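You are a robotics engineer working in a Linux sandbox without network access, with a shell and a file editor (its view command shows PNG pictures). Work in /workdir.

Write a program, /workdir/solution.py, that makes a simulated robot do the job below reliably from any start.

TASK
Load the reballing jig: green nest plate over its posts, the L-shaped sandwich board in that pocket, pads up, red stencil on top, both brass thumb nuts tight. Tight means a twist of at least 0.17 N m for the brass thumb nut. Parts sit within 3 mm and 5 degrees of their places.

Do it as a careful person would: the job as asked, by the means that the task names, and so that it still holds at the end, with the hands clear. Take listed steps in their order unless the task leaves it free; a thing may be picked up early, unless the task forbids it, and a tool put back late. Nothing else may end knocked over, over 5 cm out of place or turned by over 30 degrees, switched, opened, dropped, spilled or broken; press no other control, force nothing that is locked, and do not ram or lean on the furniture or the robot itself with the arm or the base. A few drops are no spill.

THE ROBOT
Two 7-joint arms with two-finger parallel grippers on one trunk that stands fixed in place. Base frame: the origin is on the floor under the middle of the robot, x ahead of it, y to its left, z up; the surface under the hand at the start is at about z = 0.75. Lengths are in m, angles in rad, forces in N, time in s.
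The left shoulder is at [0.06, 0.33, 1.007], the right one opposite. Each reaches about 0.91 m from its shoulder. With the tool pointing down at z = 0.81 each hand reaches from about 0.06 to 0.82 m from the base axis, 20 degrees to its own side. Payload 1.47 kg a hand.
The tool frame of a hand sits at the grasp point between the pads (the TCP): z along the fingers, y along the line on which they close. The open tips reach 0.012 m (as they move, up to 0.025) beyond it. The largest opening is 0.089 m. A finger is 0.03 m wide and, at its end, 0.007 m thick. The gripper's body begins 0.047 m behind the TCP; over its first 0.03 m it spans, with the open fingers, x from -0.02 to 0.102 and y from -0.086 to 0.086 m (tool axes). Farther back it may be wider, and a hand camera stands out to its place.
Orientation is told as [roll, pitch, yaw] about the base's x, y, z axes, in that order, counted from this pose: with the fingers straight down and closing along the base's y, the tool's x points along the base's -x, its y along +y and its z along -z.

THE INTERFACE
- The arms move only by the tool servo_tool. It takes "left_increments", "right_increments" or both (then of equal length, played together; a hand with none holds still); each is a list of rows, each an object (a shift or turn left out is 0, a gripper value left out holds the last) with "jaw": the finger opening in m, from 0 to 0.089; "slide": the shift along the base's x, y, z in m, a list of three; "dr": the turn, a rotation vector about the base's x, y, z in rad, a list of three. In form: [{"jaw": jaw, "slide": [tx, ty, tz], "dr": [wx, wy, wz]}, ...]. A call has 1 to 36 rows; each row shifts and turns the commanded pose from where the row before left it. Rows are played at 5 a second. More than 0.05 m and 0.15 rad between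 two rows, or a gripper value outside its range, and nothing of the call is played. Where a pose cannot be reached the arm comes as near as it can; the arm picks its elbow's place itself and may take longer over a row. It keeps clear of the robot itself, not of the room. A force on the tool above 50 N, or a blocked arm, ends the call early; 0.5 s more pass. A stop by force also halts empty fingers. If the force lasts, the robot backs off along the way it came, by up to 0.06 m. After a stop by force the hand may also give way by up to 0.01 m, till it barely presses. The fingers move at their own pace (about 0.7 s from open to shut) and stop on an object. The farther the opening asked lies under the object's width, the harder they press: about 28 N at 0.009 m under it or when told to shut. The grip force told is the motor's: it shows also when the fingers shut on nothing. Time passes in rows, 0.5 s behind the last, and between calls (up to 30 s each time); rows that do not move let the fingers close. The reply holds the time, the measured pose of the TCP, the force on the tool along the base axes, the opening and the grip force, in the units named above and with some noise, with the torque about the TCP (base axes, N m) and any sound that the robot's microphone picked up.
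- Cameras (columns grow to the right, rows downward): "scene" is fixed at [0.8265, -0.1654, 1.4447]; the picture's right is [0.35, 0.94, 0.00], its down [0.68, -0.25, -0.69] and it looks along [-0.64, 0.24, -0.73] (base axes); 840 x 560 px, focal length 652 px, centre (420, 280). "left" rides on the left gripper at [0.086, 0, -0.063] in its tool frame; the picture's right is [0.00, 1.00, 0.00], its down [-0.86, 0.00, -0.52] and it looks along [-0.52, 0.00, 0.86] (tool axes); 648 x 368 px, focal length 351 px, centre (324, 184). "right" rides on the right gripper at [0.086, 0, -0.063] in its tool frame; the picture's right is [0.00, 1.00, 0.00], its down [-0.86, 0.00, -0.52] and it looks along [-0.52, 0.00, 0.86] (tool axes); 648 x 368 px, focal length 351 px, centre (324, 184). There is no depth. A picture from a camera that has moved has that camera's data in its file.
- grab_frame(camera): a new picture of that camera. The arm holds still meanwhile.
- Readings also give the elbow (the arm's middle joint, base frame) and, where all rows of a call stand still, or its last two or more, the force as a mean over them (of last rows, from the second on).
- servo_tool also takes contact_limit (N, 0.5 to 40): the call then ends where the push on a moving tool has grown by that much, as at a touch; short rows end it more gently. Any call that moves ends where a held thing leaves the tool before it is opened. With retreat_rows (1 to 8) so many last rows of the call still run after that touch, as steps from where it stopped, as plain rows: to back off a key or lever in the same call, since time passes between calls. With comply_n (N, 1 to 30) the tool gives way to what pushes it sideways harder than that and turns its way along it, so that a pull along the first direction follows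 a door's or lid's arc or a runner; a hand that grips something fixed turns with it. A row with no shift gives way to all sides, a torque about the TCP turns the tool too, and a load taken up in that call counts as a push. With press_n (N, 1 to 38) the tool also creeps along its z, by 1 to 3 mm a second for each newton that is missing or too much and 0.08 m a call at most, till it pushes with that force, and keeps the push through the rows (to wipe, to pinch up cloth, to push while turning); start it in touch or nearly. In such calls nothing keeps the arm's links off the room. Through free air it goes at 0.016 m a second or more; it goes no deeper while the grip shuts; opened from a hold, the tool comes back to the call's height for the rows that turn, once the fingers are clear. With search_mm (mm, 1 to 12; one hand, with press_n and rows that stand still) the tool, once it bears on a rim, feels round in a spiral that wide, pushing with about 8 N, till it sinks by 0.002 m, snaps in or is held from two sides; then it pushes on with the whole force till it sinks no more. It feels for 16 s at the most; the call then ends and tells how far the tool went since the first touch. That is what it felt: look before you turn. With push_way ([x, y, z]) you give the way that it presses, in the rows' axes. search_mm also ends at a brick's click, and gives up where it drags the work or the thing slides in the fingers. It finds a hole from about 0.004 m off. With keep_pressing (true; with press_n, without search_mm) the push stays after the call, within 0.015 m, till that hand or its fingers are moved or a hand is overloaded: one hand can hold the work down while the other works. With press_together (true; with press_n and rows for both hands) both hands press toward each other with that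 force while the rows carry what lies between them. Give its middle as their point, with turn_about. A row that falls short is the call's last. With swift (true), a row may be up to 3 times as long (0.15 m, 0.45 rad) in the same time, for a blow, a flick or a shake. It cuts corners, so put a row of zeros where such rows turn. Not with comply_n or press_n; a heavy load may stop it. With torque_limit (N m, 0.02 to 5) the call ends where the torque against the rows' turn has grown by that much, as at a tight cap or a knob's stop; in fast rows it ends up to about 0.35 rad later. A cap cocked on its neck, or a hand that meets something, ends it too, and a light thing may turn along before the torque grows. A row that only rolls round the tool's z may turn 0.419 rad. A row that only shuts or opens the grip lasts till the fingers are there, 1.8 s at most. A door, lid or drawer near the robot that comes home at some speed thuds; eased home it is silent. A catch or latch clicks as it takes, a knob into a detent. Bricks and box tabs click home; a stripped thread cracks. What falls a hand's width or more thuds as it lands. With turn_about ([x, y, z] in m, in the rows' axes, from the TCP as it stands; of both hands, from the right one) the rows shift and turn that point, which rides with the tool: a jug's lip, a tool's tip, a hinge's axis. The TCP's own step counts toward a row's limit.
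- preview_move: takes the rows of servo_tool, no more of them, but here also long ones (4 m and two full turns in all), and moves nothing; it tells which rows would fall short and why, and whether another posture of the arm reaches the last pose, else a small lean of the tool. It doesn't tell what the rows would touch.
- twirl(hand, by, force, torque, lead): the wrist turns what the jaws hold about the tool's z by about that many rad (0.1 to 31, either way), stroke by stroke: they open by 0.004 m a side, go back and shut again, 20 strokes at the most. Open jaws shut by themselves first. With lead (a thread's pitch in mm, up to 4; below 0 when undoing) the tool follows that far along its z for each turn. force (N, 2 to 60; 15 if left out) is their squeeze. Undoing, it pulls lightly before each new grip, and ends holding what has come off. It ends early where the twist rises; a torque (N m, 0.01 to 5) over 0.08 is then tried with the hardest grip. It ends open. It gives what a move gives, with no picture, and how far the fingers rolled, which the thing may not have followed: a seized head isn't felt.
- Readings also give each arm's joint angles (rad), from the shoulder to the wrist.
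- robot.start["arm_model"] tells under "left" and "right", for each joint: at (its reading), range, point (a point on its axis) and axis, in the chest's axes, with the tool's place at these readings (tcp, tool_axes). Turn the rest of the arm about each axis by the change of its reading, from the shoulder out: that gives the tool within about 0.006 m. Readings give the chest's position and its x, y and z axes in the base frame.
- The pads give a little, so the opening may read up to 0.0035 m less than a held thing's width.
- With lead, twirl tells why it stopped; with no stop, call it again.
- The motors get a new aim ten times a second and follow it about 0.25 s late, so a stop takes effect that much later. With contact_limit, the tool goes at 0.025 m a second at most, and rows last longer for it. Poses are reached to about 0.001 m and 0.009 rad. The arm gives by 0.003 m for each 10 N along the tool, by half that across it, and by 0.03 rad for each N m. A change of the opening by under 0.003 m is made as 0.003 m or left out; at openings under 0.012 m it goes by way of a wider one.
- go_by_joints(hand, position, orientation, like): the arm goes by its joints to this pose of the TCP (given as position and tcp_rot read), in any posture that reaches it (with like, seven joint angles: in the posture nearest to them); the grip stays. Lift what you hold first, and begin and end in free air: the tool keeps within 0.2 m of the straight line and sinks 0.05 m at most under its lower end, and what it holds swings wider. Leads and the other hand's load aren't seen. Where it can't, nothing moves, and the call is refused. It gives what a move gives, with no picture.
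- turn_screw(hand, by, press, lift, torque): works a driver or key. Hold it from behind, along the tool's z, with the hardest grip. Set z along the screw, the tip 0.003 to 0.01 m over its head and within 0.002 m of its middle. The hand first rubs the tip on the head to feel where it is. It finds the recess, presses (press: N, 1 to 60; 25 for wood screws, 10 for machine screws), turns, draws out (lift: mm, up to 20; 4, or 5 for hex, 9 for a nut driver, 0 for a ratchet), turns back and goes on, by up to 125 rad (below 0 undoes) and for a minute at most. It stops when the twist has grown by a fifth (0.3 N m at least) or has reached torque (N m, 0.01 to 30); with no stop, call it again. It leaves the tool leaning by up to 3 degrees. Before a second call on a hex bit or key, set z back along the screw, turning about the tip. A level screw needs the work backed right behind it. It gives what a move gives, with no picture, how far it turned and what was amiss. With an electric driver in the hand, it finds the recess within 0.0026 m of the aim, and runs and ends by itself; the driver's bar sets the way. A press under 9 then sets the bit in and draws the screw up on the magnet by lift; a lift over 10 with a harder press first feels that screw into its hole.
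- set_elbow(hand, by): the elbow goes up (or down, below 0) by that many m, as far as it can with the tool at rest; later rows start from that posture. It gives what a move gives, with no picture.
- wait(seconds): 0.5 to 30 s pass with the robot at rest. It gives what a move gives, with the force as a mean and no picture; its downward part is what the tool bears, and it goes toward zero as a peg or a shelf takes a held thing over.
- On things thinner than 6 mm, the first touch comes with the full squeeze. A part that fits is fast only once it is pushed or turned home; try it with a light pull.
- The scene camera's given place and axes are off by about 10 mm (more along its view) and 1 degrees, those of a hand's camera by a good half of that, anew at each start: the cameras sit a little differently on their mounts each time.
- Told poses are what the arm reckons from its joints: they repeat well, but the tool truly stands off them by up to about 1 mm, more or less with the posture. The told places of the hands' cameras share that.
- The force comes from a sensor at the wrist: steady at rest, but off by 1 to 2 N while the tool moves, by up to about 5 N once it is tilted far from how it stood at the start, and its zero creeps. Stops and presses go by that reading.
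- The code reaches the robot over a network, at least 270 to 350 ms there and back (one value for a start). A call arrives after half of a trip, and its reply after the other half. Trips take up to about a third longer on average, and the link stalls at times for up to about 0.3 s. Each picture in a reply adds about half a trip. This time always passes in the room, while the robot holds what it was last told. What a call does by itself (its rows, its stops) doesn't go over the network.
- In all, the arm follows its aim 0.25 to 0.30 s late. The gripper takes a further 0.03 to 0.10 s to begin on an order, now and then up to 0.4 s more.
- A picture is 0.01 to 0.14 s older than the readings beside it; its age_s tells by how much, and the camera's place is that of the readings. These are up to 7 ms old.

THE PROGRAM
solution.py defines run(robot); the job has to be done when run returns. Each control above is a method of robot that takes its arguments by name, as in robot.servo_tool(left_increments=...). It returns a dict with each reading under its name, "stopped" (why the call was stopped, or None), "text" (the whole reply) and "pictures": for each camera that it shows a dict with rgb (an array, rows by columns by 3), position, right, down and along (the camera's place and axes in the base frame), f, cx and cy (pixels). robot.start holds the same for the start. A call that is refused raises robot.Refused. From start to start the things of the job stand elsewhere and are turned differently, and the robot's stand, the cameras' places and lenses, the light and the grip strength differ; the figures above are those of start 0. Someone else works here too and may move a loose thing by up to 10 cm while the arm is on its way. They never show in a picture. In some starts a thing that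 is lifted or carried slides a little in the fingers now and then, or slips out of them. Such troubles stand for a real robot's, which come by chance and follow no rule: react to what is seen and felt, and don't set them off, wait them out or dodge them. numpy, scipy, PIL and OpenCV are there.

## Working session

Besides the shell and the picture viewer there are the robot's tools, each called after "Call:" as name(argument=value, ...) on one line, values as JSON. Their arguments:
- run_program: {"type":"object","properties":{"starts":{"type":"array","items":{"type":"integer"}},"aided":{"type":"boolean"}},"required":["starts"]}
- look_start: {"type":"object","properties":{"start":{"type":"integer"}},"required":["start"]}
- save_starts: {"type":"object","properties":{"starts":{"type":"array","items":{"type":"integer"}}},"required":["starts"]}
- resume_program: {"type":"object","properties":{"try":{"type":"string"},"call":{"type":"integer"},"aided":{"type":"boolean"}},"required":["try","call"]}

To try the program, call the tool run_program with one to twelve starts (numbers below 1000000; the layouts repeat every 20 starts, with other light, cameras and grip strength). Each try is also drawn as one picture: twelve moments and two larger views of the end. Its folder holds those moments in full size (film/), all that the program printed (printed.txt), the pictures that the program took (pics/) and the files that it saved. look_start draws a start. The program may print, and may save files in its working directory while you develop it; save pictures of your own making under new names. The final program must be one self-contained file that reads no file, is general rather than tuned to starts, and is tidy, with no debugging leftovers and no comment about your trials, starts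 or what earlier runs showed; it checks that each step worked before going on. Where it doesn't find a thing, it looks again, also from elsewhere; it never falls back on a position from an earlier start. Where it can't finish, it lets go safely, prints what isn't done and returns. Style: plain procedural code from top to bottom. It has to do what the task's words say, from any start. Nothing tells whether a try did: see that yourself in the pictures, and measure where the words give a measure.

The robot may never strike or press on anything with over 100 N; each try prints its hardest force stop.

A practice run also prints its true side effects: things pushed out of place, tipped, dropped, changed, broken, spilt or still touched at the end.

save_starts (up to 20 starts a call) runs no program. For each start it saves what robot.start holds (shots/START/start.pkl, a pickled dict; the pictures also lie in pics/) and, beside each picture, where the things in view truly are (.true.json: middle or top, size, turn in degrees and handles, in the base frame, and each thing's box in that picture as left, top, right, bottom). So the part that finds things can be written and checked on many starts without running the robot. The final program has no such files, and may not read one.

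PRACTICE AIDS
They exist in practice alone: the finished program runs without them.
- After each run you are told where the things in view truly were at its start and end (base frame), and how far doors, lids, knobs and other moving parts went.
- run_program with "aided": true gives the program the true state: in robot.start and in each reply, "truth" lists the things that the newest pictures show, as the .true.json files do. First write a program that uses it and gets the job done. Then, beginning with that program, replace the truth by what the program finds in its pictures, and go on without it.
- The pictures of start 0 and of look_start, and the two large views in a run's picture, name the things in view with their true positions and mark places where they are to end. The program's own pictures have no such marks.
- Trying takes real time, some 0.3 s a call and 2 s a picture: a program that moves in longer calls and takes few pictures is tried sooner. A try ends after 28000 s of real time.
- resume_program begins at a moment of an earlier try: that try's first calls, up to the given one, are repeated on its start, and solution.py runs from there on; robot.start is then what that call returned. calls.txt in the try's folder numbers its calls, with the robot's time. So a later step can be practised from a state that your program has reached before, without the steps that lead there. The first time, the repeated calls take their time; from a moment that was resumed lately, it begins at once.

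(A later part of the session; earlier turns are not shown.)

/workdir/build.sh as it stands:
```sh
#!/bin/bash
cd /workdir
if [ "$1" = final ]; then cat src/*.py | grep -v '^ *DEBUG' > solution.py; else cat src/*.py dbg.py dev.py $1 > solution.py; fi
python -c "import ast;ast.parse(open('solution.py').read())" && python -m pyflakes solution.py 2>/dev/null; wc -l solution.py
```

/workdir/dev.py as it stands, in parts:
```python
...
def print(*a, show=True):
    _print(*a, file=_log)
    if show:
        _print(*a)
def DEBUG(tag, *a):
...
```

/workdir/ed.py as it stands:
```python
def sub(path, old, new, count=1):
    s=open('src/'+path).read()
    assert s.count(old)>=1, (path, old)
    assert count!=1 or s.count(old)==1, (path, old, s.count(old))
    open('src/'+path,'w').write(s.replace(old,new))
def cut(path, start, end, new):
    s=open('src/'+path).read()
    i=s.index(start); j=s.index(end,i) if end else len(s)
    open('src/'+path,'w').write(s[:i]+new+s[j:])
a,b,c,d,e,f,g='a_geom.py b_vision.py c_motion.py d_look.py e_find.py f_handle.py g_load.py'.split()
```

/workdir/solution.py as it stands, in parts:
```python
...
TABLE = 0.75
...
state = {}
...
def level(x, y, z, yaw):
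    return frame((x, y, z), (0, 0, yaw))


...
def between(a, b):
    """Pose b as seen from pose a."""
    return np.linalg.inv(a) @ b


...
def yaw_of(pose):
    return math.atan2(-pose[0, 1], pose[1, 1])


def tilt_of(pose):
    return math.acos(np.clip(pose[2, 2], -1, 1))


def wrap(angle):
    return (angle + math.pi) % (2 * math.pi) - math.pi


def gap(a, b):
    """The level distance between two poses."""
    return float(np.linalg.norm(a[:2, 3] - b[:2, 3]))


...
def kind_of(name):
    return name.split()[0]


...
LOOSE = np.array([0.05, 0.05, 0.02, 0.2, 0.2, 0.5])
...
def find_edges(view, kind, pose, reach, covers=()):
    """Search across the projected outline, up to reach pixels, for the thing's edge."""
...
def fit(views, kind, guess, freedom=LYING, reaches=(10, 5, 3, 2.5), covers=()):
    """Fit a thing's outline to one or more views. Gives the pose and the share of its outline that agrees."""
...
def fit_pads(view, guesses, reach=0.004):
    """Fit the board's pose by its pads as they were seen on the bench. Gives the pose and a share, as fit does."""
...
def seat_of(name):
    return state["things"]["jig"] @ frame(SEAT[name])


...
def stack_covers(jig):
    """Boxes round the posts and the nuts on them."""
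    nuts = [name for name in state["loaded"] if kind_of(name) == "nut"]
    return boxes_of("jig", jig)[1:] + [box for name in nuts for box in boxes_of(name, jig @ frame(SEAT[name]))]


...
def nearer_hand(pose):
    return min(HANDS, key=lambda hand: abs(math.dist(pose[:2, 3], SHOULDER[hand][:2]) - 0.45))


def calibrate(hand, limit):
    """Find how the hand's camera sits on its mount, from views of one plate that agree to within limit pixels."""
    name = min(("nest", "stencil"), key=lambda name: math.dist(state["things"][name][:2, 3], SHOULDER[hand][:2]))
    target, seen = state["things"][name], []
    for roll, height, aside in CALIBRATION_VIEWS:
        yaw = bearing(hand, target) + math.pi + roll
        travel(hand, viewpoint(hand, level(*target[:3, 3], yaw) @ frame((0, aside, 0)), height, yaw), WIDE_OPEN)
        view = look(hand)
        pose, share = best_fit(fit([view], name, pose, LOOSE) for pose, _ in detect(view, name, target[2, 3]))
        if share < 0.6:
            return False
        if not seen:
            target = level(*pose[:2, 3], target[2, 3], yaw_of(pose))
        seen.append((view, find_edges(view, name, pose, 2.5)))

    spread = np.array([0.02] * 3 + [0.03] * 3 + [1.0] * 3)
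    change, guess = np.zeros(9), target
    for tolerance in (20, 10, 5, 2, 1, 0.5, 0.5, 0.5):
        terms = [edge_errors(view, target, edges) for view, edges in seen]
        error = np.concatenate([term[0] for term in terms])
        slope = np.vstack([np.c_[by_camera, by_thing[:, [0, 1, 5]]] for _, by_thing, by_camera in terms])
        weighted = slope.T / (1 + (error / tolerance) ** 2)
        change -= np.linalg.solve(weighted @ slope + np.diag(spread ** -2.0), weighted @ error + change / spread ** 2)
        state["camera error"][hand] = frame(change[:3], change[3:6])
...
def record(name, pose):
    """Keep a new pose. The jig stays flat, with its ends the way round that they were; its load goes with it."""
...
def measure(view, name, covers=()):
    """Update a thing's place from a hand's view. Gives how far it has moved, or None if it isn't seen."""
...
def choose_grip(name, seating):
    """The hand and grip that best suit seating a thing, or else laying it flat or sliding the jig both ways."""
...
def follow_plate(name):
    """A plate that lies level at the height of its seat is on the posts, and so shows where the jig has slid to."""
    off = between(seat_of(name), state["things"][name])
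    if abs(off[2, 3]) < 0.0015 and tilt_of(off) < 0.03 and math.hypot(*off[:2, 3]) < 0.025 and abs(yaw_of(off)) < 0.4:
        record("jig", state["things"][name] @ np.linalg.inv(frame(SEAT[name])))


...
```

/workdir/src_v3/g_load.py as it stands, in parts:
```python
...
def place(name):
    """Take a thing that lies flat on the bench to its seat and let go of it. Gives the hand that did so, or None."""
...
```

```bash
cd /workdir && cat src/e_find.py
```

```text
# ---------------------------------------------------------------- finding things

def appearance(name):
    """The kind of outline by which a thing is seen from above, and where that lies in the thing's frame."""
    return (top_of_stack(), frame(SEAT[top_of_stack()])) if name == "jig" else (kind_of(name), np.eye(4))


def lies_flat(pose):
    return abs(pose[2, 3] - TABLE) < 1e-6 and tilt_of(pose) < 1e-3


def boxes_round(name, margin=0):
    """The boxes of all things but the named one, widened by a margin."""
    return [box for other, pose in state["things"].items() if other != name
            for box in boxes_of(other, pose, (margin, margin, 0))]


def twin_of(name):
    """The pose of the other nut, in a list; for other things an empty one."""
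    return [pose for other, pose in state["things"].items() if other != name and kind_of(other) == kind_of(name)]


def sightings(view, name):
    """Where a view shows a thing like the named one flat on the bench, the likeliest first."""
    kind, offset = appearance(name)
    eye = camera_pose(view)[:3, 3]
    mounted = [box for pose in twin_of(name) if not lies_flat(pose) for box in boxes_of(name, pose, 0.008)]
    kit = [pose for other, pose in state["things"].items() if other != name]
    found = []
    for pose, share in detect(view, kind, TABLE + offset[2, 3]):
        share -= 2 * max(0, min((gap(pose, other) for other in kit), default=0) - 0.2)
        if view["camera"] == "scene":
            share -= 0.2 * sum(other == kind and gap(pose, place) < 0.03 for other, place in state["doubted"])
        if share > 0.45 and not covered(eye, pose[None, :3, 3], mounted)[0]:
            found.append((share, pose @ np.linalg.inv(offset)))
    poses = [pose for _, pose in sorted(found, key=lambda item: -item[0])]
    for twin in filter(lies_flat, twin_of(name)):
        if len(poses) > 1:
            poses.pop(int(np.argmin([gap(pose, twin) for pose in poses])))
        else:
            poses = [pose for pose in poses if gap(pose, twin) > (0.03 if view["camera"] == "scene" else 0.012)]
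    return poses


def record(name, pose):
    """Keep a new pose. The jig stays flat, with its ends the way round that they were; its load goes with it."""
    if name == "jig":
        swapped = abs(wrap(yaw_of(pose) - yaw_of(state["things"].get(name, pose)))) > math.pi / 2
        pose = level(*pose[:2, 3], TABLE, yaw_of(pose) + math.pi * swapped)
    if kind_of(name) == "nut":
        pose = level(*pose[:3, 3], math.atan2(pose[1, 2], pose[0, 2])) @ frame(turn=(0, tilt_of(pose), 0))
    state["things"][name] = pose
    if name == "jig":
        state["things"].update({other: seat_of(other) for other in state["loaded"]})


def take_stock(view, names):
    """Record the named things that a view shows. Gives the names that it doesn't."""
    missing = []
    for name in names:
        poses = sightings(view, name)
        if poses:
            record(name, poses[0])
        else:
            missing.append(name)
    return missing


def survey(names):
    """Find the named things from afar: by the scene camera, then by the hands' cameras from several places."""
    for hand in HANDS:
        park(hand)
    missing = take_stock(look("scene"), names)
    DEBUG("survey", names, missing, [_p(state["things"][name]) for name in names if name not in missing])
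    middle = state["things"].get("jig", frame((0.5, 0, TABLE)))
    for x, y in ((0, 0), (-0.08, 0.15), (-0.08, -0.15), (0.08, 0.15), (0.08, -0.15), (-0.05, 0.3), (-0.05, -0.3)):
        for roll in (-1.6, 1.6):
            if not missing:
                return
            target = shifted(middle, (x, y, 0))
            hand = nearer_hand(target)
            travel(hand, viewpoint(hand, target, 0.95, bearing(hand, target) + math.pi + roll), WIDE_OPEN)
            missing = take_stock(look(hand), missing)
    if missing:
        raise RuntimeError("I can't find the " + " or the ".join(missing))


def prepare(hand):
    """Calibrate a hand's camera, and look for the plates anew where that fails."""
    for limit in (1.0, 1.4, 1.8, 2.2, 2.6):
        if calibrate(hand, limit):
            return
        survey(["nest", "stencil"])
    raise RuntimeError(f"I can't calibrate the {hand} camera")


def correct_scene_camera(first_seen):
    """Shift the scene camera, and what only it has seen, by the error that the hands' cameras have found in it."""
    measured = [name for name in ("jig", "nest", "stencil") if state["things"][name] is not first_seen[name]]
    shift = min((state["things"][name][:3, 3] - first_seen[name][:3, 3] for name in measured), key=np.linalg.norm)
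    if np.linalg.norm(shift) < 0.06:
        state["camera error"]["scene"] = frame(shift @ look("scene")["told"][:3, :3])
        state["things"].update({name: shifted(pose, shift) for name, pose in first_seen.items()
                                if state["things"][name] is pose})


def measure(view, name, covers=()):
    """Update a thing's place from a hand's view. Gives how far it has moved, or None if it isn't seen."""
    kind, offset = appearance(name)
    before = state["things"][name]
    covers = list(covers) + ([] if name == "jig" else boxes_round(name))
    if lies_flat(before):
        guesses = [before] + sorted(sightings(view, name), key=lambda pose: gap(pose, before))[:1]
        pose, share = best_fit(fit([view], kind, guess @ offset, LYING, (12, 6, 3, 2.5),
                                   covers + (stack_covers(guess) if name == "jig" else [])) for guess in guesses)
        pose = level(*pose[:2, 3], TABLE, yaw_of(pose))
    else:
        pose, share = fit_pads(view, [before]) if name == "board" else fit([view], kind, before, SHIFTED, covers=covers)
        pose = along_ray(view, pose, before[2, 3])
    DEBUG("measure", kind, view, pose @ offset, share, between(before, pose), covers)
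    if share < (0.6 if lies_flat(before) else 0.4):
        return None
    record(name, pose)
    corner = np.array(SIZE[kind]) / 2 * (kind != "nut")
    return max(gap(pose, before), math.dist(apply(pose, corner), apply(before, corner)))


def search_again(name):
    """Look for a thing from afar, since it isn't where it was expected."""
    state["doubted"].append((appearance(name)[0], state["things"][name]))
    survey([name])


def locate(hand, name, yaw):
    """Look at a thing that lies flat, and look for it anew till it is where it is expected."""
    for attempt in range(8):
        height, turn = ((CRUISE_HEIGHT, 0), (0.86, 0.6))[attempt % 2]
        travel(hand, viewpoint(hand, state["things"][name], height, yaw + turn), WIDE_OPEN)
        moved = measure(look(hand), name)
        if moved is not None and moved < 0.04:
            return
        if moved is None and attempt % 2:
            if name != "jig":
                examine(name)
                return
            search_again(name)
    raise RuntimeError(f"I can't make out the {name}")


def settle(name):
    """Take the small errors out of the pose of a thing that rests on the bench."""
    pose = state["things"][name]
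    lowest = corners_of(name, pose)[:, 2].min() - TABLE
    if abs(pose[2, 3] - TABLE) < 0.002 and tilt_of(pose) * SIZE[kind_of(name)][0] < 0.004:
        record(name, level(*pose[:2, 3], TABLE, yaw_of(pose)))
    elif lowest < 0.002:
        record(name, shifted(pose, [0, 0, -lowest]))


def examine(name):
    """Look from three sides at a thing that may lie at any slope and height, and look for it anew if it isn't there."""
    kind = kind_of(name)
    for attempt in range(8):
        expected = state["things"][name]
        hand = nearer_hand(expected)
        views = []
        for roll in np.array([1.3, 0, -1.3]) + (0, 0.6, -0.6)[attempt % 3]:
            yaw = bearing(hand, expected) + math.pi + roll
            travel(hand, viewpoint(hand, expected, (0.87, 0.92)[attempt % 2], yaw), WIDE_OPEN)
            views.append(look(hand))
        found = detect_askew(views, kind, boxes_round(name))
        poses = [pose for pose, share in found
                 if share > 0.6 - 0.02 * attempt and all(gap(pose, twin) > 0.012 for twin in twin_of(name))]
        DEBUG_ALL("examined", kind, views[1], found, expected)
        if poses:
            record(name, min(poses, key=lambda pose: gap(pose, expected)))
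            settle(name)
            if gap(state["things"][name], expected) < 0.04:
                return
        elif attempt % 2:
            search_again(name)
    raise RuntimeError(f"I can't make out the {name}")


def inspect_jig():
    """Measure the jig. While it is bare, also tell its thick post from its thin one."""
    hand, vote = nearer_hand(state["things"]["jig"]), 0.0
    for turn in (0.3, 0.9, -0.5, -1.2):
        locate(hand, "jig", bearing(hand, state["things"]["jig"]) + math.pi + turn)
        if top_of_stack() != "jig":
            return
        travel(hand, viewpoint(hand, state["things"]["jig"], CARRY_HEIGHT, yaw_of(hand_pose(hand))))
        view = look(hand)
        if measure(view, "jig") is not None:
            vote += thick_post_ahead(view, state["things"]["jig"])
        if abs(vote) > 0.7:
            break
    DEBUG("vote", vote)
    if vote < 0:
        state["things"]["jig"] = state["things"]["jig"] @ level(0, 0, 0, math.pi)
```

```bash
cd /workdir && cat src/f_handle.py
```

```text
# ---------------------------------------------------------------- choosing a grip

# Where each kind of thing can be gripped: x and y in its frame, the turn of the closing line, and its width there.
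# The first is the grip for seating it.
GRIP_PLACES = {
    "jig": [(0, 0, 0, 0.074)],
    "nest": [(x, 0, 0, 0.055) for x in (0, 0.02, -0.02, 0.04, -0.04)],
    "stencil": [(x, 0, 0, 0.0556) for x in (0, 0.02, -0.02, 0.04, -0.04)],
    "board": [(x, 0, 0, 0.030) for x in (0.009, 0.015, 0.021, 0.027, 0.003, -0.003)]
    + [(x, 0.006, 0, 0.018) for x in (-0.019, -0.024, -0.029)]
    + [(0, y, math.pi / 2, 0.046) for y in (0.006, 0, 0.012, -0.006, 0.018)],
    "nut": [(x * math.cos(turn), x * math.sin(turn), turn, 0.024)
            for x in (0, 0.005, -0.005, 0.009, -0.009) for turn in np.arange(12) * math.pi / 12]}
# How far under the middle of a thing the finger tips reach, and how far over the bench they stay.
TIP_DROP = {"jig": 0.005, "nest": 0.0045, "stencil": 0.003, "board": 0.0015, "nut": 0.00525}
TIP_FLOOR = 0.0008
# How much wider than a thing the fingers open, and how far they then keep from others: at ease, and in a tight spot.
SLACKS = ((0.012, 0.004), (0.006, 0.001))
# Turns of the hand about its closing line.
LEANS = (0, 0.12, -0.12, 0.24, -0.24, 0.36, -0.36)
# How far the hand tilts at the most: any way, and with the camera going up.
MOST_TILT, MOST_LEAN = 0.5, 1.05
# Points on the side of the gripper that comes down as the camera goes up.
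GRIPPER_BACK = [(0.04, y, z) for y in np.linspace(-0.06, 0.06, 5) for z in np.arange(0.075, 0.23, 0.025)]
# How thick a finger is, and how far above its tip.
FINGER_BACK = ((0.0095, 0.006), (0.012, 0.007), (0.015, 0.025))
SQUEEZE = 0.010


def way_up(pose):
    """The steepest way along the pads of a hand in this pose."""
    up = UP - pose[:3, 1] * pose[2, 1]
    return up / (np.linalg.norm(up) + 1e-9)


def hand_points(width, opening):
    """Points on the underside of the space that the fingers sweep as they shut, and of the camera and the gripper."""
    rows = [(y, 0) for y in np.linspace(width / 2, opening / 2 + 0.007, 6)]
    rows += [(opening / 2 + thickness, z) for thickness, z in FINGER_BACK]
    fingers = [(x, side * y, z - tip_depth(width))
               for x in np.linspace(-0.015, 0.015, 11) for y, z in rows for side in (1, -1)]
    camera = [(-0.102, y, 0.04) for y in (-0.025, 0.025)]
    body = [(x, y, 0.045) for x in np.linspace(-0.09, 0.02, 12) for y in (-0.012, 0, 0.012)]
    return np.array(fingers + camera + body + GRIPPER_BACK)


def bite(name, pose, width):
    """On how many of its points, 2 mm apart, the worse placed pad of a hand in this pose bears on a thing."""
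    counts = []
    for side in (1, -1):
        pad = [(x, side * (width / 2 - 0.002), z - tip_depth(width))
               for x in np.linspace(-0.013, 0.013, 14) for z in (0.0033, 0.005, 0.007)]
        points = apply(between(state["things"][name], pose), pad)
        inside = np.any([((points > low) & (points < high)).all(axis=1)
                         for _, low, high in boxes_of(name, pose)], axis=0)
        if kind_of(name) == "nut":
            inside &= np.hypot(points[:, 0], points[:, 1]) < 0.0105
        counts.append(inside.sum())
    return min(counts)


def grip_pose(name, grip):
    """The hand's pose for a grip, as deep as the things round about allow; None if that is too shallow or too steep."""
    kind = kind_of(name)
    x, y, turn, width = grip["place"]
    pose = state["things"][name] @ level(x, y, MIDDLE[kind], turn + grip["side"])
    if abs(pose[2, 1]) > math.sin(MOST_TILT):
        return None
    up = way_up(pose)
    pose[:3, 0], pose[:3, 2] = np.cross(pose[:3, 1], up), up
    pose = pose @ frame((0, 0, -TIP_DROP[kind]), (0, grip["lean"], 0)) @ frame((0, 0, tip_depth(width)))
    points = apply(pose, hand_points(width, width + grip["slack"])) - 0.0004 * up
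    room = room_under(points, up, boxes_round(name, grip["margin"]), TABLE + TIP_FLOOR - 0.0004)
    pose = shifted(pose, max(0, -room) * up)
    return pose if bite(name, pose, width) >= 3 else None


def hand_for(hand, name, place, held):
    """The hand's pose that puts a held thing at a place. A nut is turned as it suits the wrist."""
    if kind_of(name) == "nut":
        place = place @ level(0, 0, 0, bearing(hand, place) + math.pi - yaw_of(place @ np.linalg.inv(held)))
    return place @ np.linalg.inv(held)


def laying_pose(hand, name, place, held):
    """The hand's pose that lays a held thing on the bench, as level as the hand can tilt for that."""
    yaw, roll, lean = Rotation.from_matrix(hand_for(hand, name, place, held)[:3, :3]).as_euler("ZXY")
    lean = np.clip(lean, -MOST_TILT, MOST_LEAN if kind_of(name) == "nut" else MOST_TILT)
    if kind_of(name) == "nut" and lean > 0.2:
        # A hand that leans in line with its forearm makes the wrist flip over.
        yaw -= 1.3 * SIDE[hand]
    pose = frame(turn=Rotation.from_euler("ZXY", (yaw, np.clip(roll, -MOST_TILT, MOST_TILT), lean)).as_rotvec())
    pose = shifted(pose, place[:3, 3] - (pose @ held)[:3, 3])
    return shifted(pose, [0, 0, TABLE - corners_of(name, pose @ held)[:, 2].min()])


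def choose_grip(name, seating):
    """The hand and grip that best suit seating a thing, or else laying it flat or sliding the jig both ways."""
    kind, thing = kind_of(name), state["things"][name]
    if seating and not lies_flat(thing):
        return None, None
    places = GRIP_PLACES[kind][:12 if kind == "nut" else 1] if seating else GRIP_PLACES[kind]
    middle = np.mean([pose[:2, 3] for pose in state["things"].values()], axis=0) - [0.05, 0]
    options = []
    for place, side, lean, (slack, margin) in product(places, (0, math.pi), LEANS[:1] if seating else LEANS, SLACKS):
        grip = {"place": place, "side": side, "lean": lean, "slack": slack, "margin": margin}
        start = grip_pose(name, grip)
        if start is None:
            continue
        held = between(start, thing)
        outreach = math.dist(apply(start, CAMERA_ON_HAND)[:2], middle) - math.dist(start[:2, 3], middle)
        failures = sum(gap(start, pose) < 0.01 and abs(wrap(yaw_of(start) - yaw_of(pose))) < 0.3
                       for pose in state["failed grips"])
        cost = (12 * outreach + 3 * failures + 3 * (slack < SLACKS[0][0]) + 12 / bite(name, start, place[3])
                + 40 * math.hypot(*place[:2]) + {"board": 30, "nut": 3}.get(kind, 10) * tilt_of(held))
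        for hand in HANDS:
            if seating:
                end = hand_for(hand, name, seat_of(name), held)
            elif name == "jig":
                end = shifted(start, -state["slid"])
            else:
                end = laying_pose(hand, name, at_height(frame(thing[:3, 3]), TABLE), held)
            poses = (start, end) if seating or name == "jig" else (start,)
            strains = [strain(hand, at_height(pose, CARRY_HEIGHT)) for pose in poses]
            if max(strains) <= 1:
                effort = sum(value ** 3 for value in strains) + state["misses"].count((name, hand))
                options.append((cost + effort + 20 * tilt_of(end @ held), hand, grip))
    return min(options, key=lambda option: option[0], default=(0, None, None))[1:]


# ---------------------------------------------------------------- picking up and setting down

def holds():
    """Whether the fingers are still shut on what they took."""
    hand, width = state["holding"]["hand"], state["holding"]["width"]
    return abs(reading(hand, "grip_width") - width + 0.001) < 0.004 and reading(hand, "grasp_force") > 8


def reach_down(hand, goal, width, opening):
    """Lower the open fingers round a thing. Near the bench they feel for it, which tells how long they truly are."""
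    up = way_up(goal)
    sag = (tip_depth(width) - tip_depth(opening)) * goal[2, 2]
    spare = apply(goal, hand_points(width, opening))[:, 2].min() - TABLE
    height = goal[2, 3] + state["tip error"][hand]
    if spare < 0.0042 and up[2] > 0.995:
        short = lower(hand, height - spare - sag - 0.005, 3.0, 0.0015) - (height - spare - sag)
        DEBUG("touch", short, spare)
        if abs(short) < 0.002 and tilt_of(goal) < 0.01:
            state["tip error"][hand] += short
        rise(hand, sag + (spare if abs(short) < 0.002 else max(spare - short, 0.0005)))
        return
    lower(hand, height, 3.0, 0.0015, up)
    if state["reply"]["stopped"]:
        rise(hand, sag + 0.0003, up=up)
        return
    for _ in range(3):
        if abs(height - hand_pose(hand)[2, 3]) > 0.0003:
            rise(hand, height - hand_pose(hand)[2, 3], up=up)


def grasp(hand, name, grip):
    """Shut the fingers on a loose thing. Tells whether they hold it."""
    width = grip["place"][3]
    opening = width + grip["slack"]
    clear = 0.022 if name != "jig" and lies_flat(state["things"][name]) else 0.05
    goal = grip_pose(name, grip)
    if not travel(hand, shifted(goal, clear * way_up(goal)), opening):
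        state["failed grips"].append(goal)
        return False
    view = look(hand)
    moved = measure(view, name)
    if moved is None or grip_pose(name, grip) is None:
        state["failed grips"].append(goal)
        return False
    if moved > 0.01:
        return False
    goal = grip_pose(name, grip)
    if name == "board" and lies_flat(state["things"][name]):
        state["pads"] = pad_pattern(view, state["things"][name])
    align(hand, shifted(goal, (clear - 0.008) * way_up(goal)))
    reach_down(hand, goal, width, opening)
    x, _, z = between(goal, hand_pose(hand))[:3, 3]
    held = between(goal @ frame((x, 0, z)), state["things"][name])
    DEBUG("reached", grip, x, z - state["tip error"][hand], _p(held))
    if bite(name, goal @ frame((x, 0, z - state["tip error"][hand] - 0.0002)), width) >= 2:
        set_opening(hand, width - SQUEEZE)
        state["holding"] = {"hand": hand, "name": name, "width": width, "held": held}
        if holds():
            state["failed grips"] = []
            return True
        state["holding"] = None
        if reading(hand, "grasp_force") > 8:
            set_opening(hand, min(reading(hand, "grip_width") + 0.005, opening))
    print(f"The fingers didn't get hold of the {name}.")
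    state["failed grips"].append(goal)
    rise(hand, clear, 0.005, way_up(goal))
    return False


def lost():
    """Note that what was held has left the fingers: it is looked for under them first."""
    hand, name = state["holding"]["hand"], state["holding"]["name"]
    print(f"The {name} has slipped out of the fingers.")
    state["holding"] = None
    record(name, level(*hand_pose(hand)[:2, 3], TABLE, yaw_of(hand_pose(hand))))
    rise(hand, max(0.01, CRUISE_HEIGHT - hand_pose(hand)[2, 3]), 0.01)


def release():
    hand = state["holding"]["hand"]
    set_opening(hand, state["holding"]["width"] + 0.008)
    state["holding"] = None
    rise(hand, max(0.02, CARRY_HEIGHT - 0.01 - hand_pose(hand)[2, 3]))


def take(name, seating):
    """Look at a loose thing, grip it for seating it or for laying it flat, and lift it. Tells whether it is held."""
    hand, grip = choose_grip(name, seating)
    if hand is not None and lies_flat(state["things"][name]):
        locate(hand, name, yaw_of(grip_pose(name, grip)))
        hand, grip = choose_grip(name, seating)
    DEBUG("grip", hand, grip)
    if hand is None or not grasp(hand, name, grip):
        return False
    if name != "jig":
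        lowest = corners_of(name, state["things"][name])[:, 2].min()
        rise(hand, max(0.02, safe_height() - 0.027 - lowest), 0.015)
    if not holds():
        lost()
    return state["holding"] is not None


def distance_to(name, pose, points):
    """The level distance from points to a thing in this pose; below 0 inside it."""
    local = abs(apply(np.linalg.inv(level(*pose[:3, 3], yaw_of(pose))), points)[..., :2])
    if kind_of(name) == "nut":
        return np.linalg.norm(local, axis=-1) - SIZE["nut"][0] / 2
    outside = local - np.array(SIZE[kind_of(name)][:2]) / 2
    return np.linalg.norm(np.maximum(outside, 0), axis=-1) + np.minimum(outside.max(axis=-1), 0)


def others_on_bench(name):
    """The jig and the things that aren't on it, but for the named one, as (name, pose)."""
    return [(other, pose) for other, pose in state["things"].items()
            if other != name and (other == "jig" or other not in state["loaded"])]


def footprint(name, yaw):
    """Points round the origin that a thing turned like this takes up, with the open fingers beside it."""
    length, width, _ = SIZE[kind_of(name)]
    areas = [(np.eye(4), length / 2 + 0.006, width / 2 + 0.006)]
    areas += [(level(x, y, 0, turn), 0.02, across / 2 + 0.022) for x, y, turn, across in GRIP_PLACES[kind_of(name)]]
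    square = np.array(list(product(np.linspace(-1, 1, 15), np.linspace(-1, 1, 15), [0])))
    return np.vstack([apply(level(0, 0, 0, yaw) @ pose, square * [a, b, 0]) for pose, a, b in areas])


def known_bench():
    """The cells of the bench's grid that are known to bear nothing but the kit."""
    known = state["bare"].copy()
    for other, place in others_on_bench(None):
        known |= (distance_to(other, place, BENCH_GRID) < 0.012) & lies_flat(place)
    return cv2.morphologyEx(np.uint8(known), cv2.MORPH_CLOSE, np.ones((2, 2), np.uint8))


def free_places(name, pose, others):
    """Poses on the bare bench, turned like this pose and nearest to it first, that keep clear of the others."""
    free = known_bench()
    for other, place in others:
        free[distance_to(other, place, BENCH_GRID) < 0.003] = 0
    brush = np.zeros((51, 51), np.uint8)
    cells = np.int32(np.round(footprint(name, yaw_of(pose))[:, 1::-1] / GRID_STEP)) + 25
    cv2.fillConvexPoly(brush, cv2.convexHull(cells), 1)
    points = BENCH_GRID[cv2.erode(free, brush, borderValue=0) > 0]
    return (level(*point, yaw_of(pose)) for point in points[np.argsort(np.linalg.norm(points - pose[:3, 3], axis=1))])


def hands_in_reach(pose):
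    """How many of the hands can work over this place."""
    return sum(strain(hand, level(*pose[:2, 3], CARRY_HEIGHT, bearing(hand, pose) + math.pi)) < 0.97 for hand in HANDS)


def laying_goal(others):
    """The hand's pose that lays what it holds on the robot's side of the jig, in reach of both hands; or None.

    It is the nearest one in which a leaning gripper comes down over the known bench alone, or least beyond it.
    """
    hand, name, width, held = (state["holding"][key] for key in ("hand", "name", "width", "held"))
    points, boxes, known = hand_points(width, width + 0.008), boxes_round(name, 0.01), known_bench()
    options = []
    for place in free_places(name, hand_pose(hand) @ held, others):
        if place[0, 3] > state["things"]["jig"][0, 3] - 0.03 or hands_in_reach(shifted(place, [0.02, 0, 0])) < 2:
            continue
        goal = laying_pose(hand, name, place, held)
        if strain(hand, goal) < 0.9 and room_under(apply(goal, points), UP, boxes, 0) > 0:
            back = apply(goal, GRIPPER_BACK)
            cells = (back[back[:, 2] < TABLE + 0.09] - BENCH_GRID[0, 0])[:, 1::-1] / GRID_STEP
            options.append((np.sum(sample(known, cells) == 0), goal))
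            if options[-1][0] == 0:
                break
    return min(options, key=lambda option: option[0], default=(0, None))[1]


def set_down(keep_clear=()):
    """Lay what is held on the bench at a free place, or failing that back where it came from."""
    hand, name, held = (state["holding"][key] for key in ("hand", "name", "held"))
    taken = others_on_bench(name) + list(keep_clear)
    for _ in range(5):
        goal = laying_goal(taken)
        if goal is None:
            goal = state["things"][name] @ np.linalg.inv(held)
        DEBUG("lay", _p(goal), _p(goal @ held))
        if travel(hand, shifted(goal, [0, 0, 0.02])):
            lower(hand, goal[2, 3] - 0.012, 4.0)
        if not holds():
            lost()
            return
        if hand_pose(hand)[2, 3] < goal[2, 3] + 0.003 + 0.015 * tilt_of(goal):
            break
        taken.append((name, goal @ held))
    record(name, level(*(hand_pose(hand) @ held)[:2, 3], TABLE, yaw_of(hand_pose(hand) @ held)))
    release()


def drag_clear(name):
    """Press the shut fingers lightly on a thing that can't be gripped where it lies, and draw it toward free bench."""
    thing = state["things"][name]
    middle = frame(apply(thing, [0, 0, MIDDLE[kind_of(name)]]))
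    place = next(free_places(name, level(*middle[:3, 3], yaw_of(thing)), others_on_bench(name)), None)
    hand = nearer_hand(thing)
    way = (frame(SHOULDER[hand]) if place is None or gap(place, middle) < 0.005 else place)[:2, 3] - middle[:2, 3]
    height = corners_of(name, thing)[:, 2].max() + tip_depth(0) + 0.008
    poses = [level(*middle[:2, 3], height, math.atan2(way[1], way[0]) + turn) for turn in (-math.pi / 2, math.pi / 2)]
    if travel(hand, min(poses, key=lambda pose: strain(hand, pose)), 0):
        lower(hand, middle[2, 3] + tip_depth(0) - 0.004, 2.0)
        if state["reply"]["stopped"]:
            play(hand, [{"slide": [*(0.002 * way / np.linalg.norm(way)), 0]}] * 10, press_n=3)
    rise(hand, 0.03)


def failed_grips(name):
    """How many grips have failed where a thing lies."""
    return sum(gap(pose, state["things"][name]) < 0.05 for pose in state["failed grips"])


def move_aside(name, keep_clear=()):
    """Lay a loose thing at a free place, as flat as it can be turned in one go; or drag it where grips fail."""
    if failed_grips(name) > 3 or choose_grip(name, False)[0] is None:
        state["failed grips"] = []
        drag_clear(name)
    elif take(name, False):
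        set_down(keep_clear)


def jig_in_reach(jig):
    return hands_in_reach(jig) == 2 and all(hands_in_reach(jig @ frame(seat)) for seat in SEAT.values())


def slide_jig(place):
    """Grip the jig and slide it to a place; or, where a thing lies in the way, move that aside."""
    jig = state["things"]["jig"]
    way = [shifted(jig, part * (place[:3, 3] - jig[:3, 3])) for part in (0.5, 1)]
    swept = np.vstack([footprint("jig", yaw_of(jig)) + pose[:3, 3] for pose in way])
    blockers = [other for other, pose in others_on_bench("jig") if distance_to(other, pose, swept).min() < 0]
    DEBUG("jig to", _p(place), blockers)
    if blockers:
        move_aside(blockers[0], [("jig", pose) for pose in way])
    elif take("jig", False) and gap(state["things"]["jig"], jig) < 0.02:
        hand, held = state["holding"]["hand"], state["holding"]["held"]
        move(hand, place @ np.linalg.inv(held), step=0.004, contact_limit=20)
        record("jig", hand_pose(hand) @ held)
        state["slid"] += state["things"]["jig"][:3, 3] - jig[:3, 3]
    if state["holding"]:
        release()
        inspect_jig()


def bring_jig_near():
    """Slide the jig toward the robot, no farther than needed for the hands to work over it."""
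    for _ in range(8):
        jig = state["things"]["jig"]
        if jig_in_reach(jig):
            return
        place = next((pose for pose in free_places("jig", jig, []) if jig_in_reach(shifted(pose, [0.003, 0, 0]))), None)
        if place is None:
            break
        slide_jig(place)
    raise RuntimeError("I can't bring the jig within reach")


def put_jig_back():
    """Slide the jig back to where it stood."""
    for _ in range(6):
        if np.linalg.norm(state["slid"]) < 0.012:
            return
        slide_jig(shifted(state["things"]["jig"], -state["slid"]))
    raise RuntimeError("I can't slide the jig back")
```

```bash
cd /workdir && cat src/g_load.py
```

```text
# ---------------------------------------------------------------- loading the jig

ATTEMPTS = 24
NUTS = ("nut 1", "nut 2")
# Twists: for each call that runs a nut down, the most that is tried on it, and what it then has to bear.
RUN_DOWN_TORQUES = (0.22, 0.22, 0.22, 0.22, 0.14)
FINGER_TIGHT, TIGHT = 0.35, 0.19
PITCH = 1.0
NUT_OPENING = 0.036
# A nut slips over its post till its underside is at this height; then the thread takes it.
THREAD_START = 0.0428


def pose_in_hand(view):
    """Measure how the held thing sits in the fingers; None if it can't be made out."""
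    hand, name, held = (state["holding"][key] for key in ("hand", "name", "held"))
    kind, guess = kind_of(name), hand_pose(hand) @ held
    pitch = 1e-6 if kind == "nut" else 0.1
    pose, _ = fit([view], kind, guess, np.array([0.005, 1e-6, 0.002, 1e-6, pitch, 1e-6]), (20, 10, 5))
    pose, share = fit([view], kind, pose, np.array([0.005, 0.001, 0.002, 1e-6, pitch, 0.01]), (3, 2.5))
    if name == "board":
        pose, share = fit_pads(view, [guess, pose])
    DEBUG("in hand", name, view, pose, share, between(hand_pose(hand), pose))
    return between(hand_pose(hand), pose) if share > (0.75 if kind == "nut" else 0.6) else None


def seating_pose():
    """The hand's pose that puts the held thing in its seat."""
    hand, name, held = (state["holding"][key] for key in ("hand", "name", "held"))
    return hand_for(hand, name, seat_of(name), held)


def bring_over(height):
    """Carry what is held over its seat, with its underside at this height on the jig. Tells whether it is there."""
    hand, name = state["holding"]["hand"], state["holding"]["name"]
    aside = -0.03 if kind_of(name) == "nut" else 0
    travel(hand, at_height(seating_pose() @ frame((aside, 0, 0)), CARRY_HEIGHT))
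    for attempt in range(7):
        if not holds():
            return False
        view = look(hand)
        held = pose_in_hand(view)
        if held is None:
            print(f"The {name} doesn't sit well in the fingers.")
            return False
        state["holding"]["held"] = held
        moved = measure(view, "jig", boxes_of(name, hand_pose(hand) @ held, 0.002))
        if attempt == 0 and (moved is None or moved > 0.02):
            print("The jig isn't seen where it was.")
            return False
        goal = shifted(seating_pose(), [0, 0, height - SEAT[name][2]])
        if tilt_of(goal) > 0.25 or strain(hand, goal) > 1.05:
            return False
        turn_left = np.linalg.norm(turn_of(between(goal, hand_pose(hand))))
        if attempt > 0 and gap(goal, hand_pose(hand)) < 0.0006 and turn_left < 0.015:
            break
        if attempt == 0 and move(hand, at_height(goal, CARRY_HEIGHT))["stopped"]:
            return False
        if attempt == 0 and move(hand, goal, step=0.005, contact_limit=6)["stopped"]:
            return False
        align(hand, goal)
    return holds()


def nut_height(hand, name, expected):
    """How high a nut's underside stands on its post, in the jig's frame; the post's top if it isn't seen there."""
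    view = look(hand)
    measure(view, "jig", boxes_of(name, seat_of(name) @ frame((0, 0, 0.005)), (0.002, 0.002, 0.009)))
    guess = at_height(seat_of(name), TABLE + expected)
    pose, share = fit([view], "nut", guess, np.array([0.0001, 0.0005, 0.01, 1e-6, 1e-6, 1e-6]), (16, 8, 3, 2.5))
    DEBUG("nut height", name, view, pose, share, between(guess, pose))
    return pose[2, 3] - TABLE if share > 0.5 else POST_TOP


def lower_board(hand, height, force, step):
    """Lower the board, and do so anew where the hand has drifted on the way: the pocket's rim is too low to be felt."""
    reached = lower(hand, height, force, step)
    for _ in range(5):
        DEBUG("drift", gap(hand_pose(hand), seating_pose()), reached - seating_pose()[2, 3])
        if gap(hand_pose(hand), seating_pose()) < 0.0007 or not holds():
            break
        align(hand, at_height(seating_pose(), reached + 0.002))
        reached = lower(hand, height, force, step)
    return reached


def insert():
    """Lower what is held into its seat, or a nut onto the start of its thread. Tells whether it went in."""
    hand, name = state["holding"]["hand"], state["holding"]["name"]
    nut = kind_of(name) == "nut"
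    end, force, step, allowed = (THREAD_START, 4.0, 0.001, 0.0015) if nut else (SEAT[name][2], 10.0, 0.0015, 0.0025)
    for attempt in range(3):
        if not bring_over(0.029 if name == "board" else POST_TOP + 0.003):
            return False
        home = seating_pose()[2, 3] - SEAT[name][2] + end
        short = (lower_board if name == "board" else lower)(hand, home - 0.004, force, step) - home
        DEBUG("lowered", name, short)
        if short > allowed and name != "board" and holds():
            play(hand, [{"slide": [0, 0, 0]}] * 2, press_n=8, search_mm=2 + attempt)
            rise(hand, 0.002)
            short = lower(hand, hand_pose(hand)[2, 3] - 0.005 if nut else home - 0.004, force, step) - home
            DEBUG("searched", short)
        if not holds():
            return False
        if nut:
            short = nut_height(hand, name, end) - end
        if short < allowed:
            return short > -0.003
        print(f"The {name} stopped {1000 * short:.0f} mm short.")
    return False


def is_seated(hand, name):
    """Look whether the board or a plate lies flat in its seat."""
    travel(hand, viewpoint(hand, seat_of(name), CARRY_HEIGHT, yaw_of(hand_pose(hand))))
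    view = look(hand)
    if name == "board":
        measure(view, "jig")
    seat = seat_of(name)
    if name == "board":
        pose, share = fit_pads(view, [seat])
    else:
        pose, share = fit([view], name, seat, LOOSE, (6, 3, 2.5), stack_covers(state["things"]["jig"]))
    off = between(seat, pose)
    DEBUG("seated", name, view, pose, share, off, stack_covers(state["things"]["jig"]))
    flat = abs(off[2, 3]) < (0.0012 if name == "board" else 0.002) and tilt_of(off) < 0.03
    return share > 0.6 and flat and gap(seat, pose) < 0.005 and abs(yaw_of(off)) < 0.06


def centre_on_post(hand, name):
    """Put the open fingers round a nut on its post, with the wrist in the middle of its range."""
    held = frame((0, 0, -0.006 - tip_depth(SIZE["nut"][0])))
    goal = hand_for(hand, name, seat_of(name), held)
    if gap(goal, hand_pose(hand)) > 0.004:
        travel(hand, shifted(goal, [0, 0, 0.005]), NUT_OPENING)
    move(hand, level(*hand_pose(hand)[:3, 3], yaw_of(goal)), NUT_OPENING)
    measure(look(hand), "jig", boxes_of(name, seat_of(name) @ frame((0, 0, 0.003)), (0.002, 0.002, 0.007)))
    align(hand, hand_for(hand, name, seat_of(name), held))


def twist(hand, name, by, torque):
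    """Turn a nut down its post. Where its twist rises to this torque, that is noted as borne."""
    centre_on_post(hand, name)
    reply = note(state["robot"].twirl(hand=hand, by=by, force=20, torque=torque, lead=PITCH))
    DEBUG("twirl", reply["fingers rolled"], reply["strokes"], reply["stopped"], torque)
    if "torque asked for" in (reply["stopped"] or ""):
        state["borne"][name] = torque
    return reply


def screw_down(hand, name):
    """Turn a nut that stands on its post till it bears on the stencil. Tells whether it does; if not, it is undone."""
    state["borne"][name] = turned = 0
    for torque in RUN_DOWN_TORQUES:
        reply = twist(hand, name, 13, torque)
        turned += abs(reply["fingers rolled"])
        if "nothing" in (reply["stopped"] or ""):
            return False
        if state["borne"][name]:
            centre_on_post(hand, name)
            rise(hand, 0.015)
            if nut_height(hand, name, SEAT[name][2]) < SEAT[name][2] + 0.003:
                return True
            break
    while turned > -math.pi:
        centre_on_post(hand, name)
        note(state["robot"].twirl(hand=hand, by=-13, force=30, lead=-PITCH))
        turned -= 13
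        if reading(hand, "grasp_force") > 8:
            set_opening(hand, NUT_OPENING)
            break
    return False


def tighten(name):
    """Give a nut that is down a last turn, as hard as the fingers can, and more till it has borne the twist needed."""
    hand = nearer_hand(seat_of(name))
    twist(hand, name, 2.0, FINGER_TIGHT)
    for _ in range(8):
        if state["borne"][name] < TIGHT:
            twist(hand, name, 0.6, TIGHT)


def at_seat(name):
    """Whether a thing was last seen in its seat, or a nut on its post."""
    off = between(seat_of(name), state["things"][name])
    if kind_of(name) == "nut":
        return math.hypot(*off[:2, 3]) < 0.004 and off[2, 3] < 0.009 and tilt_of(off) < 0.2
    return np.linalg.norm(off[:3, 3]) < 0.004 and np.linalg.norm(turn_of(off)) < 0.05


def follow_plate(name):
    """A plate that lies level at the height of its seat is on the posts, and so shows where the jig has slid to."""
    off = between(seat_of(name), state["things"][name])
    if abs(off[2, 3]) < 0.0015 and tilt_of(off) < 0.03 and math.hypot(*off[:2, 3]) < 0.025 and abs(yaw_of(off)) < 0.4:
        record("jig", state["things"][name] @ np.linalg.inv(frame(SEAT[name])))


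def put_in(name):
    """Take a thing that lies flat on the bench to its seat and let go of it. Gives the hand that did so, or None."""
    if not take(name, True):
        return None
    hand = state["holding"]["hand"]
    if not insert():
        if holds():
            state["misses"].append((name, hand))
            set_down()
        else:
            lost()
        return None
    record(name, seat_of(name))
    if kind_of(name) == "nut":
        set_opening(hand, NUT_OPENING)
        state["holding"] = None
    else:
        release()
    return hand


def mount(name):
    """Put a part in its place on the jig, with new tries where it slips, jams or is moved."""
    doubts = 0
    for _ in range(ATTEMPTS):
        hand = None
        if at_seat(name) and doubts < 2:
            hand = nearer_hand(seat_of(name))
        elif choose_grip(name, True)[0] is None:
            move_aside(name)
        elif failed_grips(name) > 1:
            move_aside(name, [(name, state["things"][name])])
        else:
            doubts = 0
            hand = put_in(name)
        if hand is not None:
            if screw_down(hand, name) if kind_of(name) == "nut" else is_seated(hand, name):
                state["loaded"].append(name)
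                record(name, seat_of(name))
                print(f"The {name} is in its place.")
                return
            print(f"The {name} doesn't sit right.")
            state["misses"].append((name, hand))
            doubts += 1
        examine(name)
        if lies_flat(state["things"][name]):
            inspect_jig()
            bring_jig_near()
        elif name in ("nest", "stencil"):
            follow_plate(name)
    raise RuntimeError(f"I can't get the {name} into its place")


def pair_nuts():
    """Give each post the nut that lies nearer to it."""
    things = state["things"]
    kept, swapped = (gap(things[a], seat_of("nut 1")) ** 2 + gap(things[b], seat_of("nut 2")) ** 2
                     for a, b in (NUTS, NUTS[::-1]))
    if swapped < kept:
        things["nut 1"], things["nut 2"] = things["nut 2"], things["nut 1"]


def load_jig():
    survey(["nest", "stencil", "jig", "board", *NUTS])
    first_seen = dict(state["things"])
    for hand in HANDS:
        prepare(hand)
    inspect_jig()
    correct_scene_camera(first_seen)
    bring_jig_near()
    for name in ("nest", "board", "stencil"):
        mount(name)
    pair_nuts()
    for name in NUTS:
        mount(name)
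    for name in reversed(NUTS):
        tighten(name)
    put_jig_back()


def clear_hands():
    if state["holding"]:
        set_down()
    for hand in HANDS:
        park(hand)


def run(robot):
    state.update({"robot": robot, "reply": robot.start, "things": {}, "loaded": ["jig"], "holding": None,
                  "pads": None, "doubted": [], "failed grips": [], "misses": [], "parked": set(),
                  "borne": {name: 0 for name in NUTS}, "slid": np.zeros(3),
                  "bare": np.zeros(BENCH_GRID.shape[:2], bool),
                  "tip error": {hand: 0.001 for hand in HANDS},
                  "offset": {hand: np.zeros(3) for hand in HANDS},
                  "camera error": {camera: np.eye(4) for camera in HANDS + ("scene",)}})
    for step in (load_jig, clear_hands):
        try:
            step()
        except (RuntimeError, np.linalg.LinAlgError, robot.Refused) as trouble:
            print("Stopped:", trouble)
    undone = [f"the {name} isn't in its place" for name in SEAT if name not in state["loaded"]]
    undone += [f"the {name} isn't tight" for name in NUTS if name in state["loaded"] and state["borne"][name] < TIGHT]
    print("Not done: " + ", ".join(undone) if undone else "The jig is loaded and both nuts are tight.")
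```

```bash
cd /workdir && cat > /tmp/e1.py <<'EOF'
exec(open('ed.py').read())
sub(a,'''def gap(a, b):''','''def is_reversed(a, b):
    return abs(wrap(yaw_of(a) - yaw_of(b))) > math.pi / 2


def gap(a, b):''')
sub(d,'''    target, seen = state["things"][name], []
''','''    target, fits = state["things"][name], []
''')
sub(d,'''        if not seen:
            target = level(*pose[:2, 3], target[2, 3], yaw_of(pose))
        seen.append((view, find_edges(view, name, pose, 2.5)))

''','''        if not fits:
            target = level(*pose[:2, 3], target[2, 3], yaw_of(pose))
        fits.append((view, pose))

    # A view may take one end of the plate for the other, so most of them decide.
    if sum(is_reversed(pose, target) for _, pose in fits) > len(fits) / 2:
        target = target @ level(0, 0, 0, math.pi)
    seen = [(view, find_edges(view, name, pose @ level(0, 0, 0, math.pi * is_reversed(pose, target)), 2.5))
            for view, pose in fits]
''')
sub(e,'''        swapped = abs(wrap(yaw_of(pose) - yaw_of(state["things"].get(name, pose)))) > math.pi / 2
        pose = level(*pose[:2, 3], TABLE, yaw_of(pose) + math.pi * swapped)
''','''        pose = level(*pose[:2, 3], TABLE, yaw_of(pose) + math.pi * is_reversed(pose, state["things"].get(name, pose)))
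''')
sub(g,'''def is_seated(hand, name):''','''def sits_flat(name, pose):
    """Whether the board or a plate, in this pose, lies flat in its seat."""
    off = between(seat_of(name), pose)
    flat = abs(off[2, 3]) < (0.0012 if name == "board" else 0.002) and tilt_of(off) < 0.03
    return flat and math.hypot(*off[:2, 3]) < 0.005 and abs(yaw_of(off)) < 0.06


def is_seated(hand, name):''')
cut(g,'''    if name == "board":
        measure(view, "jig")
    seat = seat_of(name)''','''def centre_on_post''','''    if name == "board":
        measure(view, "jig")
        pose, share = fit_pads(view, [seat_of(name)])
    else:
        pose, share = fit([view], name, seat_of(name), LOOSE, (6, 3, 2.5), stack_covers(state["things"]["jig"]))
    DEBUG("seated", name, view, pose, share, between(seat_of(name), pose), stack_covers(state["things"]["jig"]))
    return share > (0.45 if name == "board" else 0.6) and sits_flat(name, pose)


''')
sub(g,'''            hand = nearer_hand(seat_of(name))
        elif choose_grip(name, True)[0] is None:''','''            hand = nearer_hand(seat_of(name))
        elif kind_of(name) != "nut" and sits_flat(name, state["things"][name]):
            break
        elif choose_grip(name, True)[0] is None:''')
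sub(g,'''                state["loaded"].append(name)
                record(name, seat_of(name))
                print(f"The {name} is in its place.")
                return
''','''                break
''')
sub(g,'''            follow_plate(name)
    raise RuntimeError(f"I can't get the {name} into its place")
''','''            follow_plate(name)
    else:
        raise RuntimeError(f"I can't get the {name} into its place")
    state["loaded"].append(name)
    record(name, seat_of(name))
    print(f"The {name} is in its place.")
''')
EOF
python /tmp/e1.py && ./build.sh final; awk 'length>120' solution.py; python lint.py; cat lib.py; cat t24.py; cat dev.py
```

```text
1667 solution.py
unused ['run'] dups []
run UNDEFINED {'trouble'}
import pickle,glob
for f in sorted(glob.glob('src/*.py')): exec(open(f).read())
exec(open('dbg.py').read())
np.set_printoptions(precision=4,suppress=True,linewidth=200)
state['camera error']={c:np.eye(4) for c in ['scene','left','right']}
def DEBUG(*a): pass
def P(pose): return "%s %s" % (np.round(pose[:3, 3] * 1000, 1), np.round(np.degrees(turn_of(pose)), 2))
def views(n,s='*'):
    V=pickle.load(open(glob.glob('runs/%03d_start%s'%(n,s))[0]+'/views.pkl','rb'))
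    for v in V:
        v['rgb']=np.float32(v['rgb']); v['layers']={}
        state['camera error'][v['camera']]=v['error']
    return V
def crop(v,pose,half,z=5,img=None):
    u=project(v,apply(between(camera_pose(v),pose),[[0,0,0.003]]))[0]
    M=np.array([[z,0,half*z-(u[0]+.5)*z+z/2],[0,z,half*z-(u[1]+.5)*z+z/2]])
    im=np.clip(v['rgb'] if img is None else np.repeat(img[...,None],3,2),0,255).astype(np.uint8)[:,:,::-1]
    return cv2.warpAffine(np.ascontiguousarray(im),M,(2*half*z,2*half*z),flags=cv2.INTER_CUBIC),M
def mark(im,M,v,kind,p,covers=()):
    e=find_edges(v,kind,p,3,covers)
    u=project(v,apply(between(camera_pose(v),p),e['points']))
    for a,m,s,f in zip(u,e['pixels'],e['seen'],e['found']):
        if f: cv2.circle(im,tuple(np.int32((M@[*m,1])*16)),28,(255,255,0),-1,cv2.LINE_AA,4)
        cv2.circle(im,tuple(np.int32((M@[*a,1])*16)),20,(255,0,255) if s else (0,0,0),-1,cv2.LINE_AA,4)
    return im
exec(open('lib.py').read())
V=views(35,1045); V=[v for v in V if v['camera']=='right']
ims=[]
for v in V[:6]:
    c=detect(v,'stencil',TABLE)
    print('t=%.0f'%v['time'],[(P(p),round(s,2),round(fit([v],'stencil',p,LOOSE)[1],2)) for p,s in c])
    p,sh=best_fit(fit([v],'stencil',p,LOOSE) for p,_ in c)
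    print('    ',P(p),sh)
    ims.append(cv2.resize(overlay(v,'stencil',p),(648,368),interpolation=cv2.INTER_AREA))
cv2.imwrite('v/a.png',np.vstack([np.hstack(ims[:3]),np.hstack(ims[3:])]))


import pickle as _pk
np.set_printoptions(precision=4, suppress=True, linewidth=200)
_n = [0]
_truth = [[]]
def _p(pose):
    return "%s %s" % (np.round(pose[:3, 3] * 1000, 1), np.round(np.degrees(turn_of(pose)), 2))
_log = open("debug.txt", "w", buffering=1)
_print = print
def print(*a, show=True):
    _print(*a, file=_log)
    if show:
        _print(*a)
def DEBUG(tag, *a):
    print = lambda *x: globals()["print"](*x, show=False)
    t = "[%.0f]" % state["reply"]["time"]
    if len(a) > 3 and isinstance(a[1], dict):
        name, view, pose, share = a[:4]
        _n[0] += 1
        print(t, "#%d" % _n[0], tag, name, view["camera"], _p(pose), "share %.2f" % share, "| " + _p(a[4]) if len(a) > 4 else "")
        key = {"nest": "nest", "board": "sandwich", "stencil": "stencil", "nut": "thumb nut", "jig": "reballing"}[kind_of(name)]
        near = [x for x in _truth[0] if key in x["name"]]
        if near:
            x = min(near, key=lambda x: math.dist(x["centre"], pose[:3, 3]))
            if x.get("tilt", 0) > 2 or math.dist(x["centre"][:2], pose[:2, 3]) > 0.005:
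                print("      TRUE", x["centre"], "yaw", x["yaw"], "tilt", x.get("tilt"), x.get("foot_top_z"))
        covers = a[5] if len(a) > 5 else ()
        cv2.imwrite("o%03d.jpg" % _n[0], overlay(view, kind_of(name), pose, covers))
    else:
        print(t, tag, *[np.round(x, 4) if isinstance(x, float) else x for x in a])
def DEBUG_ALL(tag, kind, view, found, expected):
    for pose, share in found:
        DEBUG(tag, kind, view, pose, share, between(expected, pose))
        print("      tilt %.0f" % math.degrees(tilt_of(pose)), "middle", np.round(apply(pose, [0, 0, SIZE[kind][2] / 2]) * 1000, 1), show=False)
    if not found:
        print("examined: nothing", show=False)
_look, _views = look, []
def look(camera):
    v = _look(camera)
    _views.append({k: (np.float16(x) if k == "rgb" else x) for k, x in v.items() if k != "layers"} | {"error": state["camera error"][camera].copy(), "time": state["reply"]["time"], "hand": hand_pose(camera) if camera in HANDS else None})
    return v
_calls = [0]
_note = note
def note(reply):
    _note(reply)
    bits = []
    for h in HANDS:
        f = np.array(reply[h + "_contact_force"])
        if h not in state["parked"]:
            bits.append("%s %s rot %s F %s w %.4f g %.0f q %s" % (h[0], np.round(np.array(reply[h + "_position"]) * 1000, 1), np.round(reply[h + "_tcp_rot"], 2), f, reply[h + "_grip_width"], reply[h + "_grasp_force"], np.round(reply[h + "_joint angles"], 1).tolist()))
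    import inspect as _i
    who = ">".join(f.function for f in _i.stack(0)[1:6][::-1] if f.function not in ("play", "run", "<module>"))
    sound = [l for l in reply["text"].split("\n") if "sound" in l.lower() or "heard" in l.lower()]
    print("   . %.1f" % reply["time"], who, *bits, reply["stopped"] or "", *sound, show=False)
    return reply
_run = run
def run(robot):
    grab = robot.grab_frame
    def grab_frame(**k):
        reply = grab(**k)
        truth = reply.get("truth") or []
        _truth[0] = truth.get("things", []) if isinstance(truth, dict) else truth
        return reply
    robot.grab_frame = grab_frame
    try:
        _run(robot)
    finally:
        for h in HANDS:
            print("camera", h, _p(state["camera error"][h]), state["offset"][h], show=False)
        _pk.dump(_views, open("views.pkl", "wb"))
```

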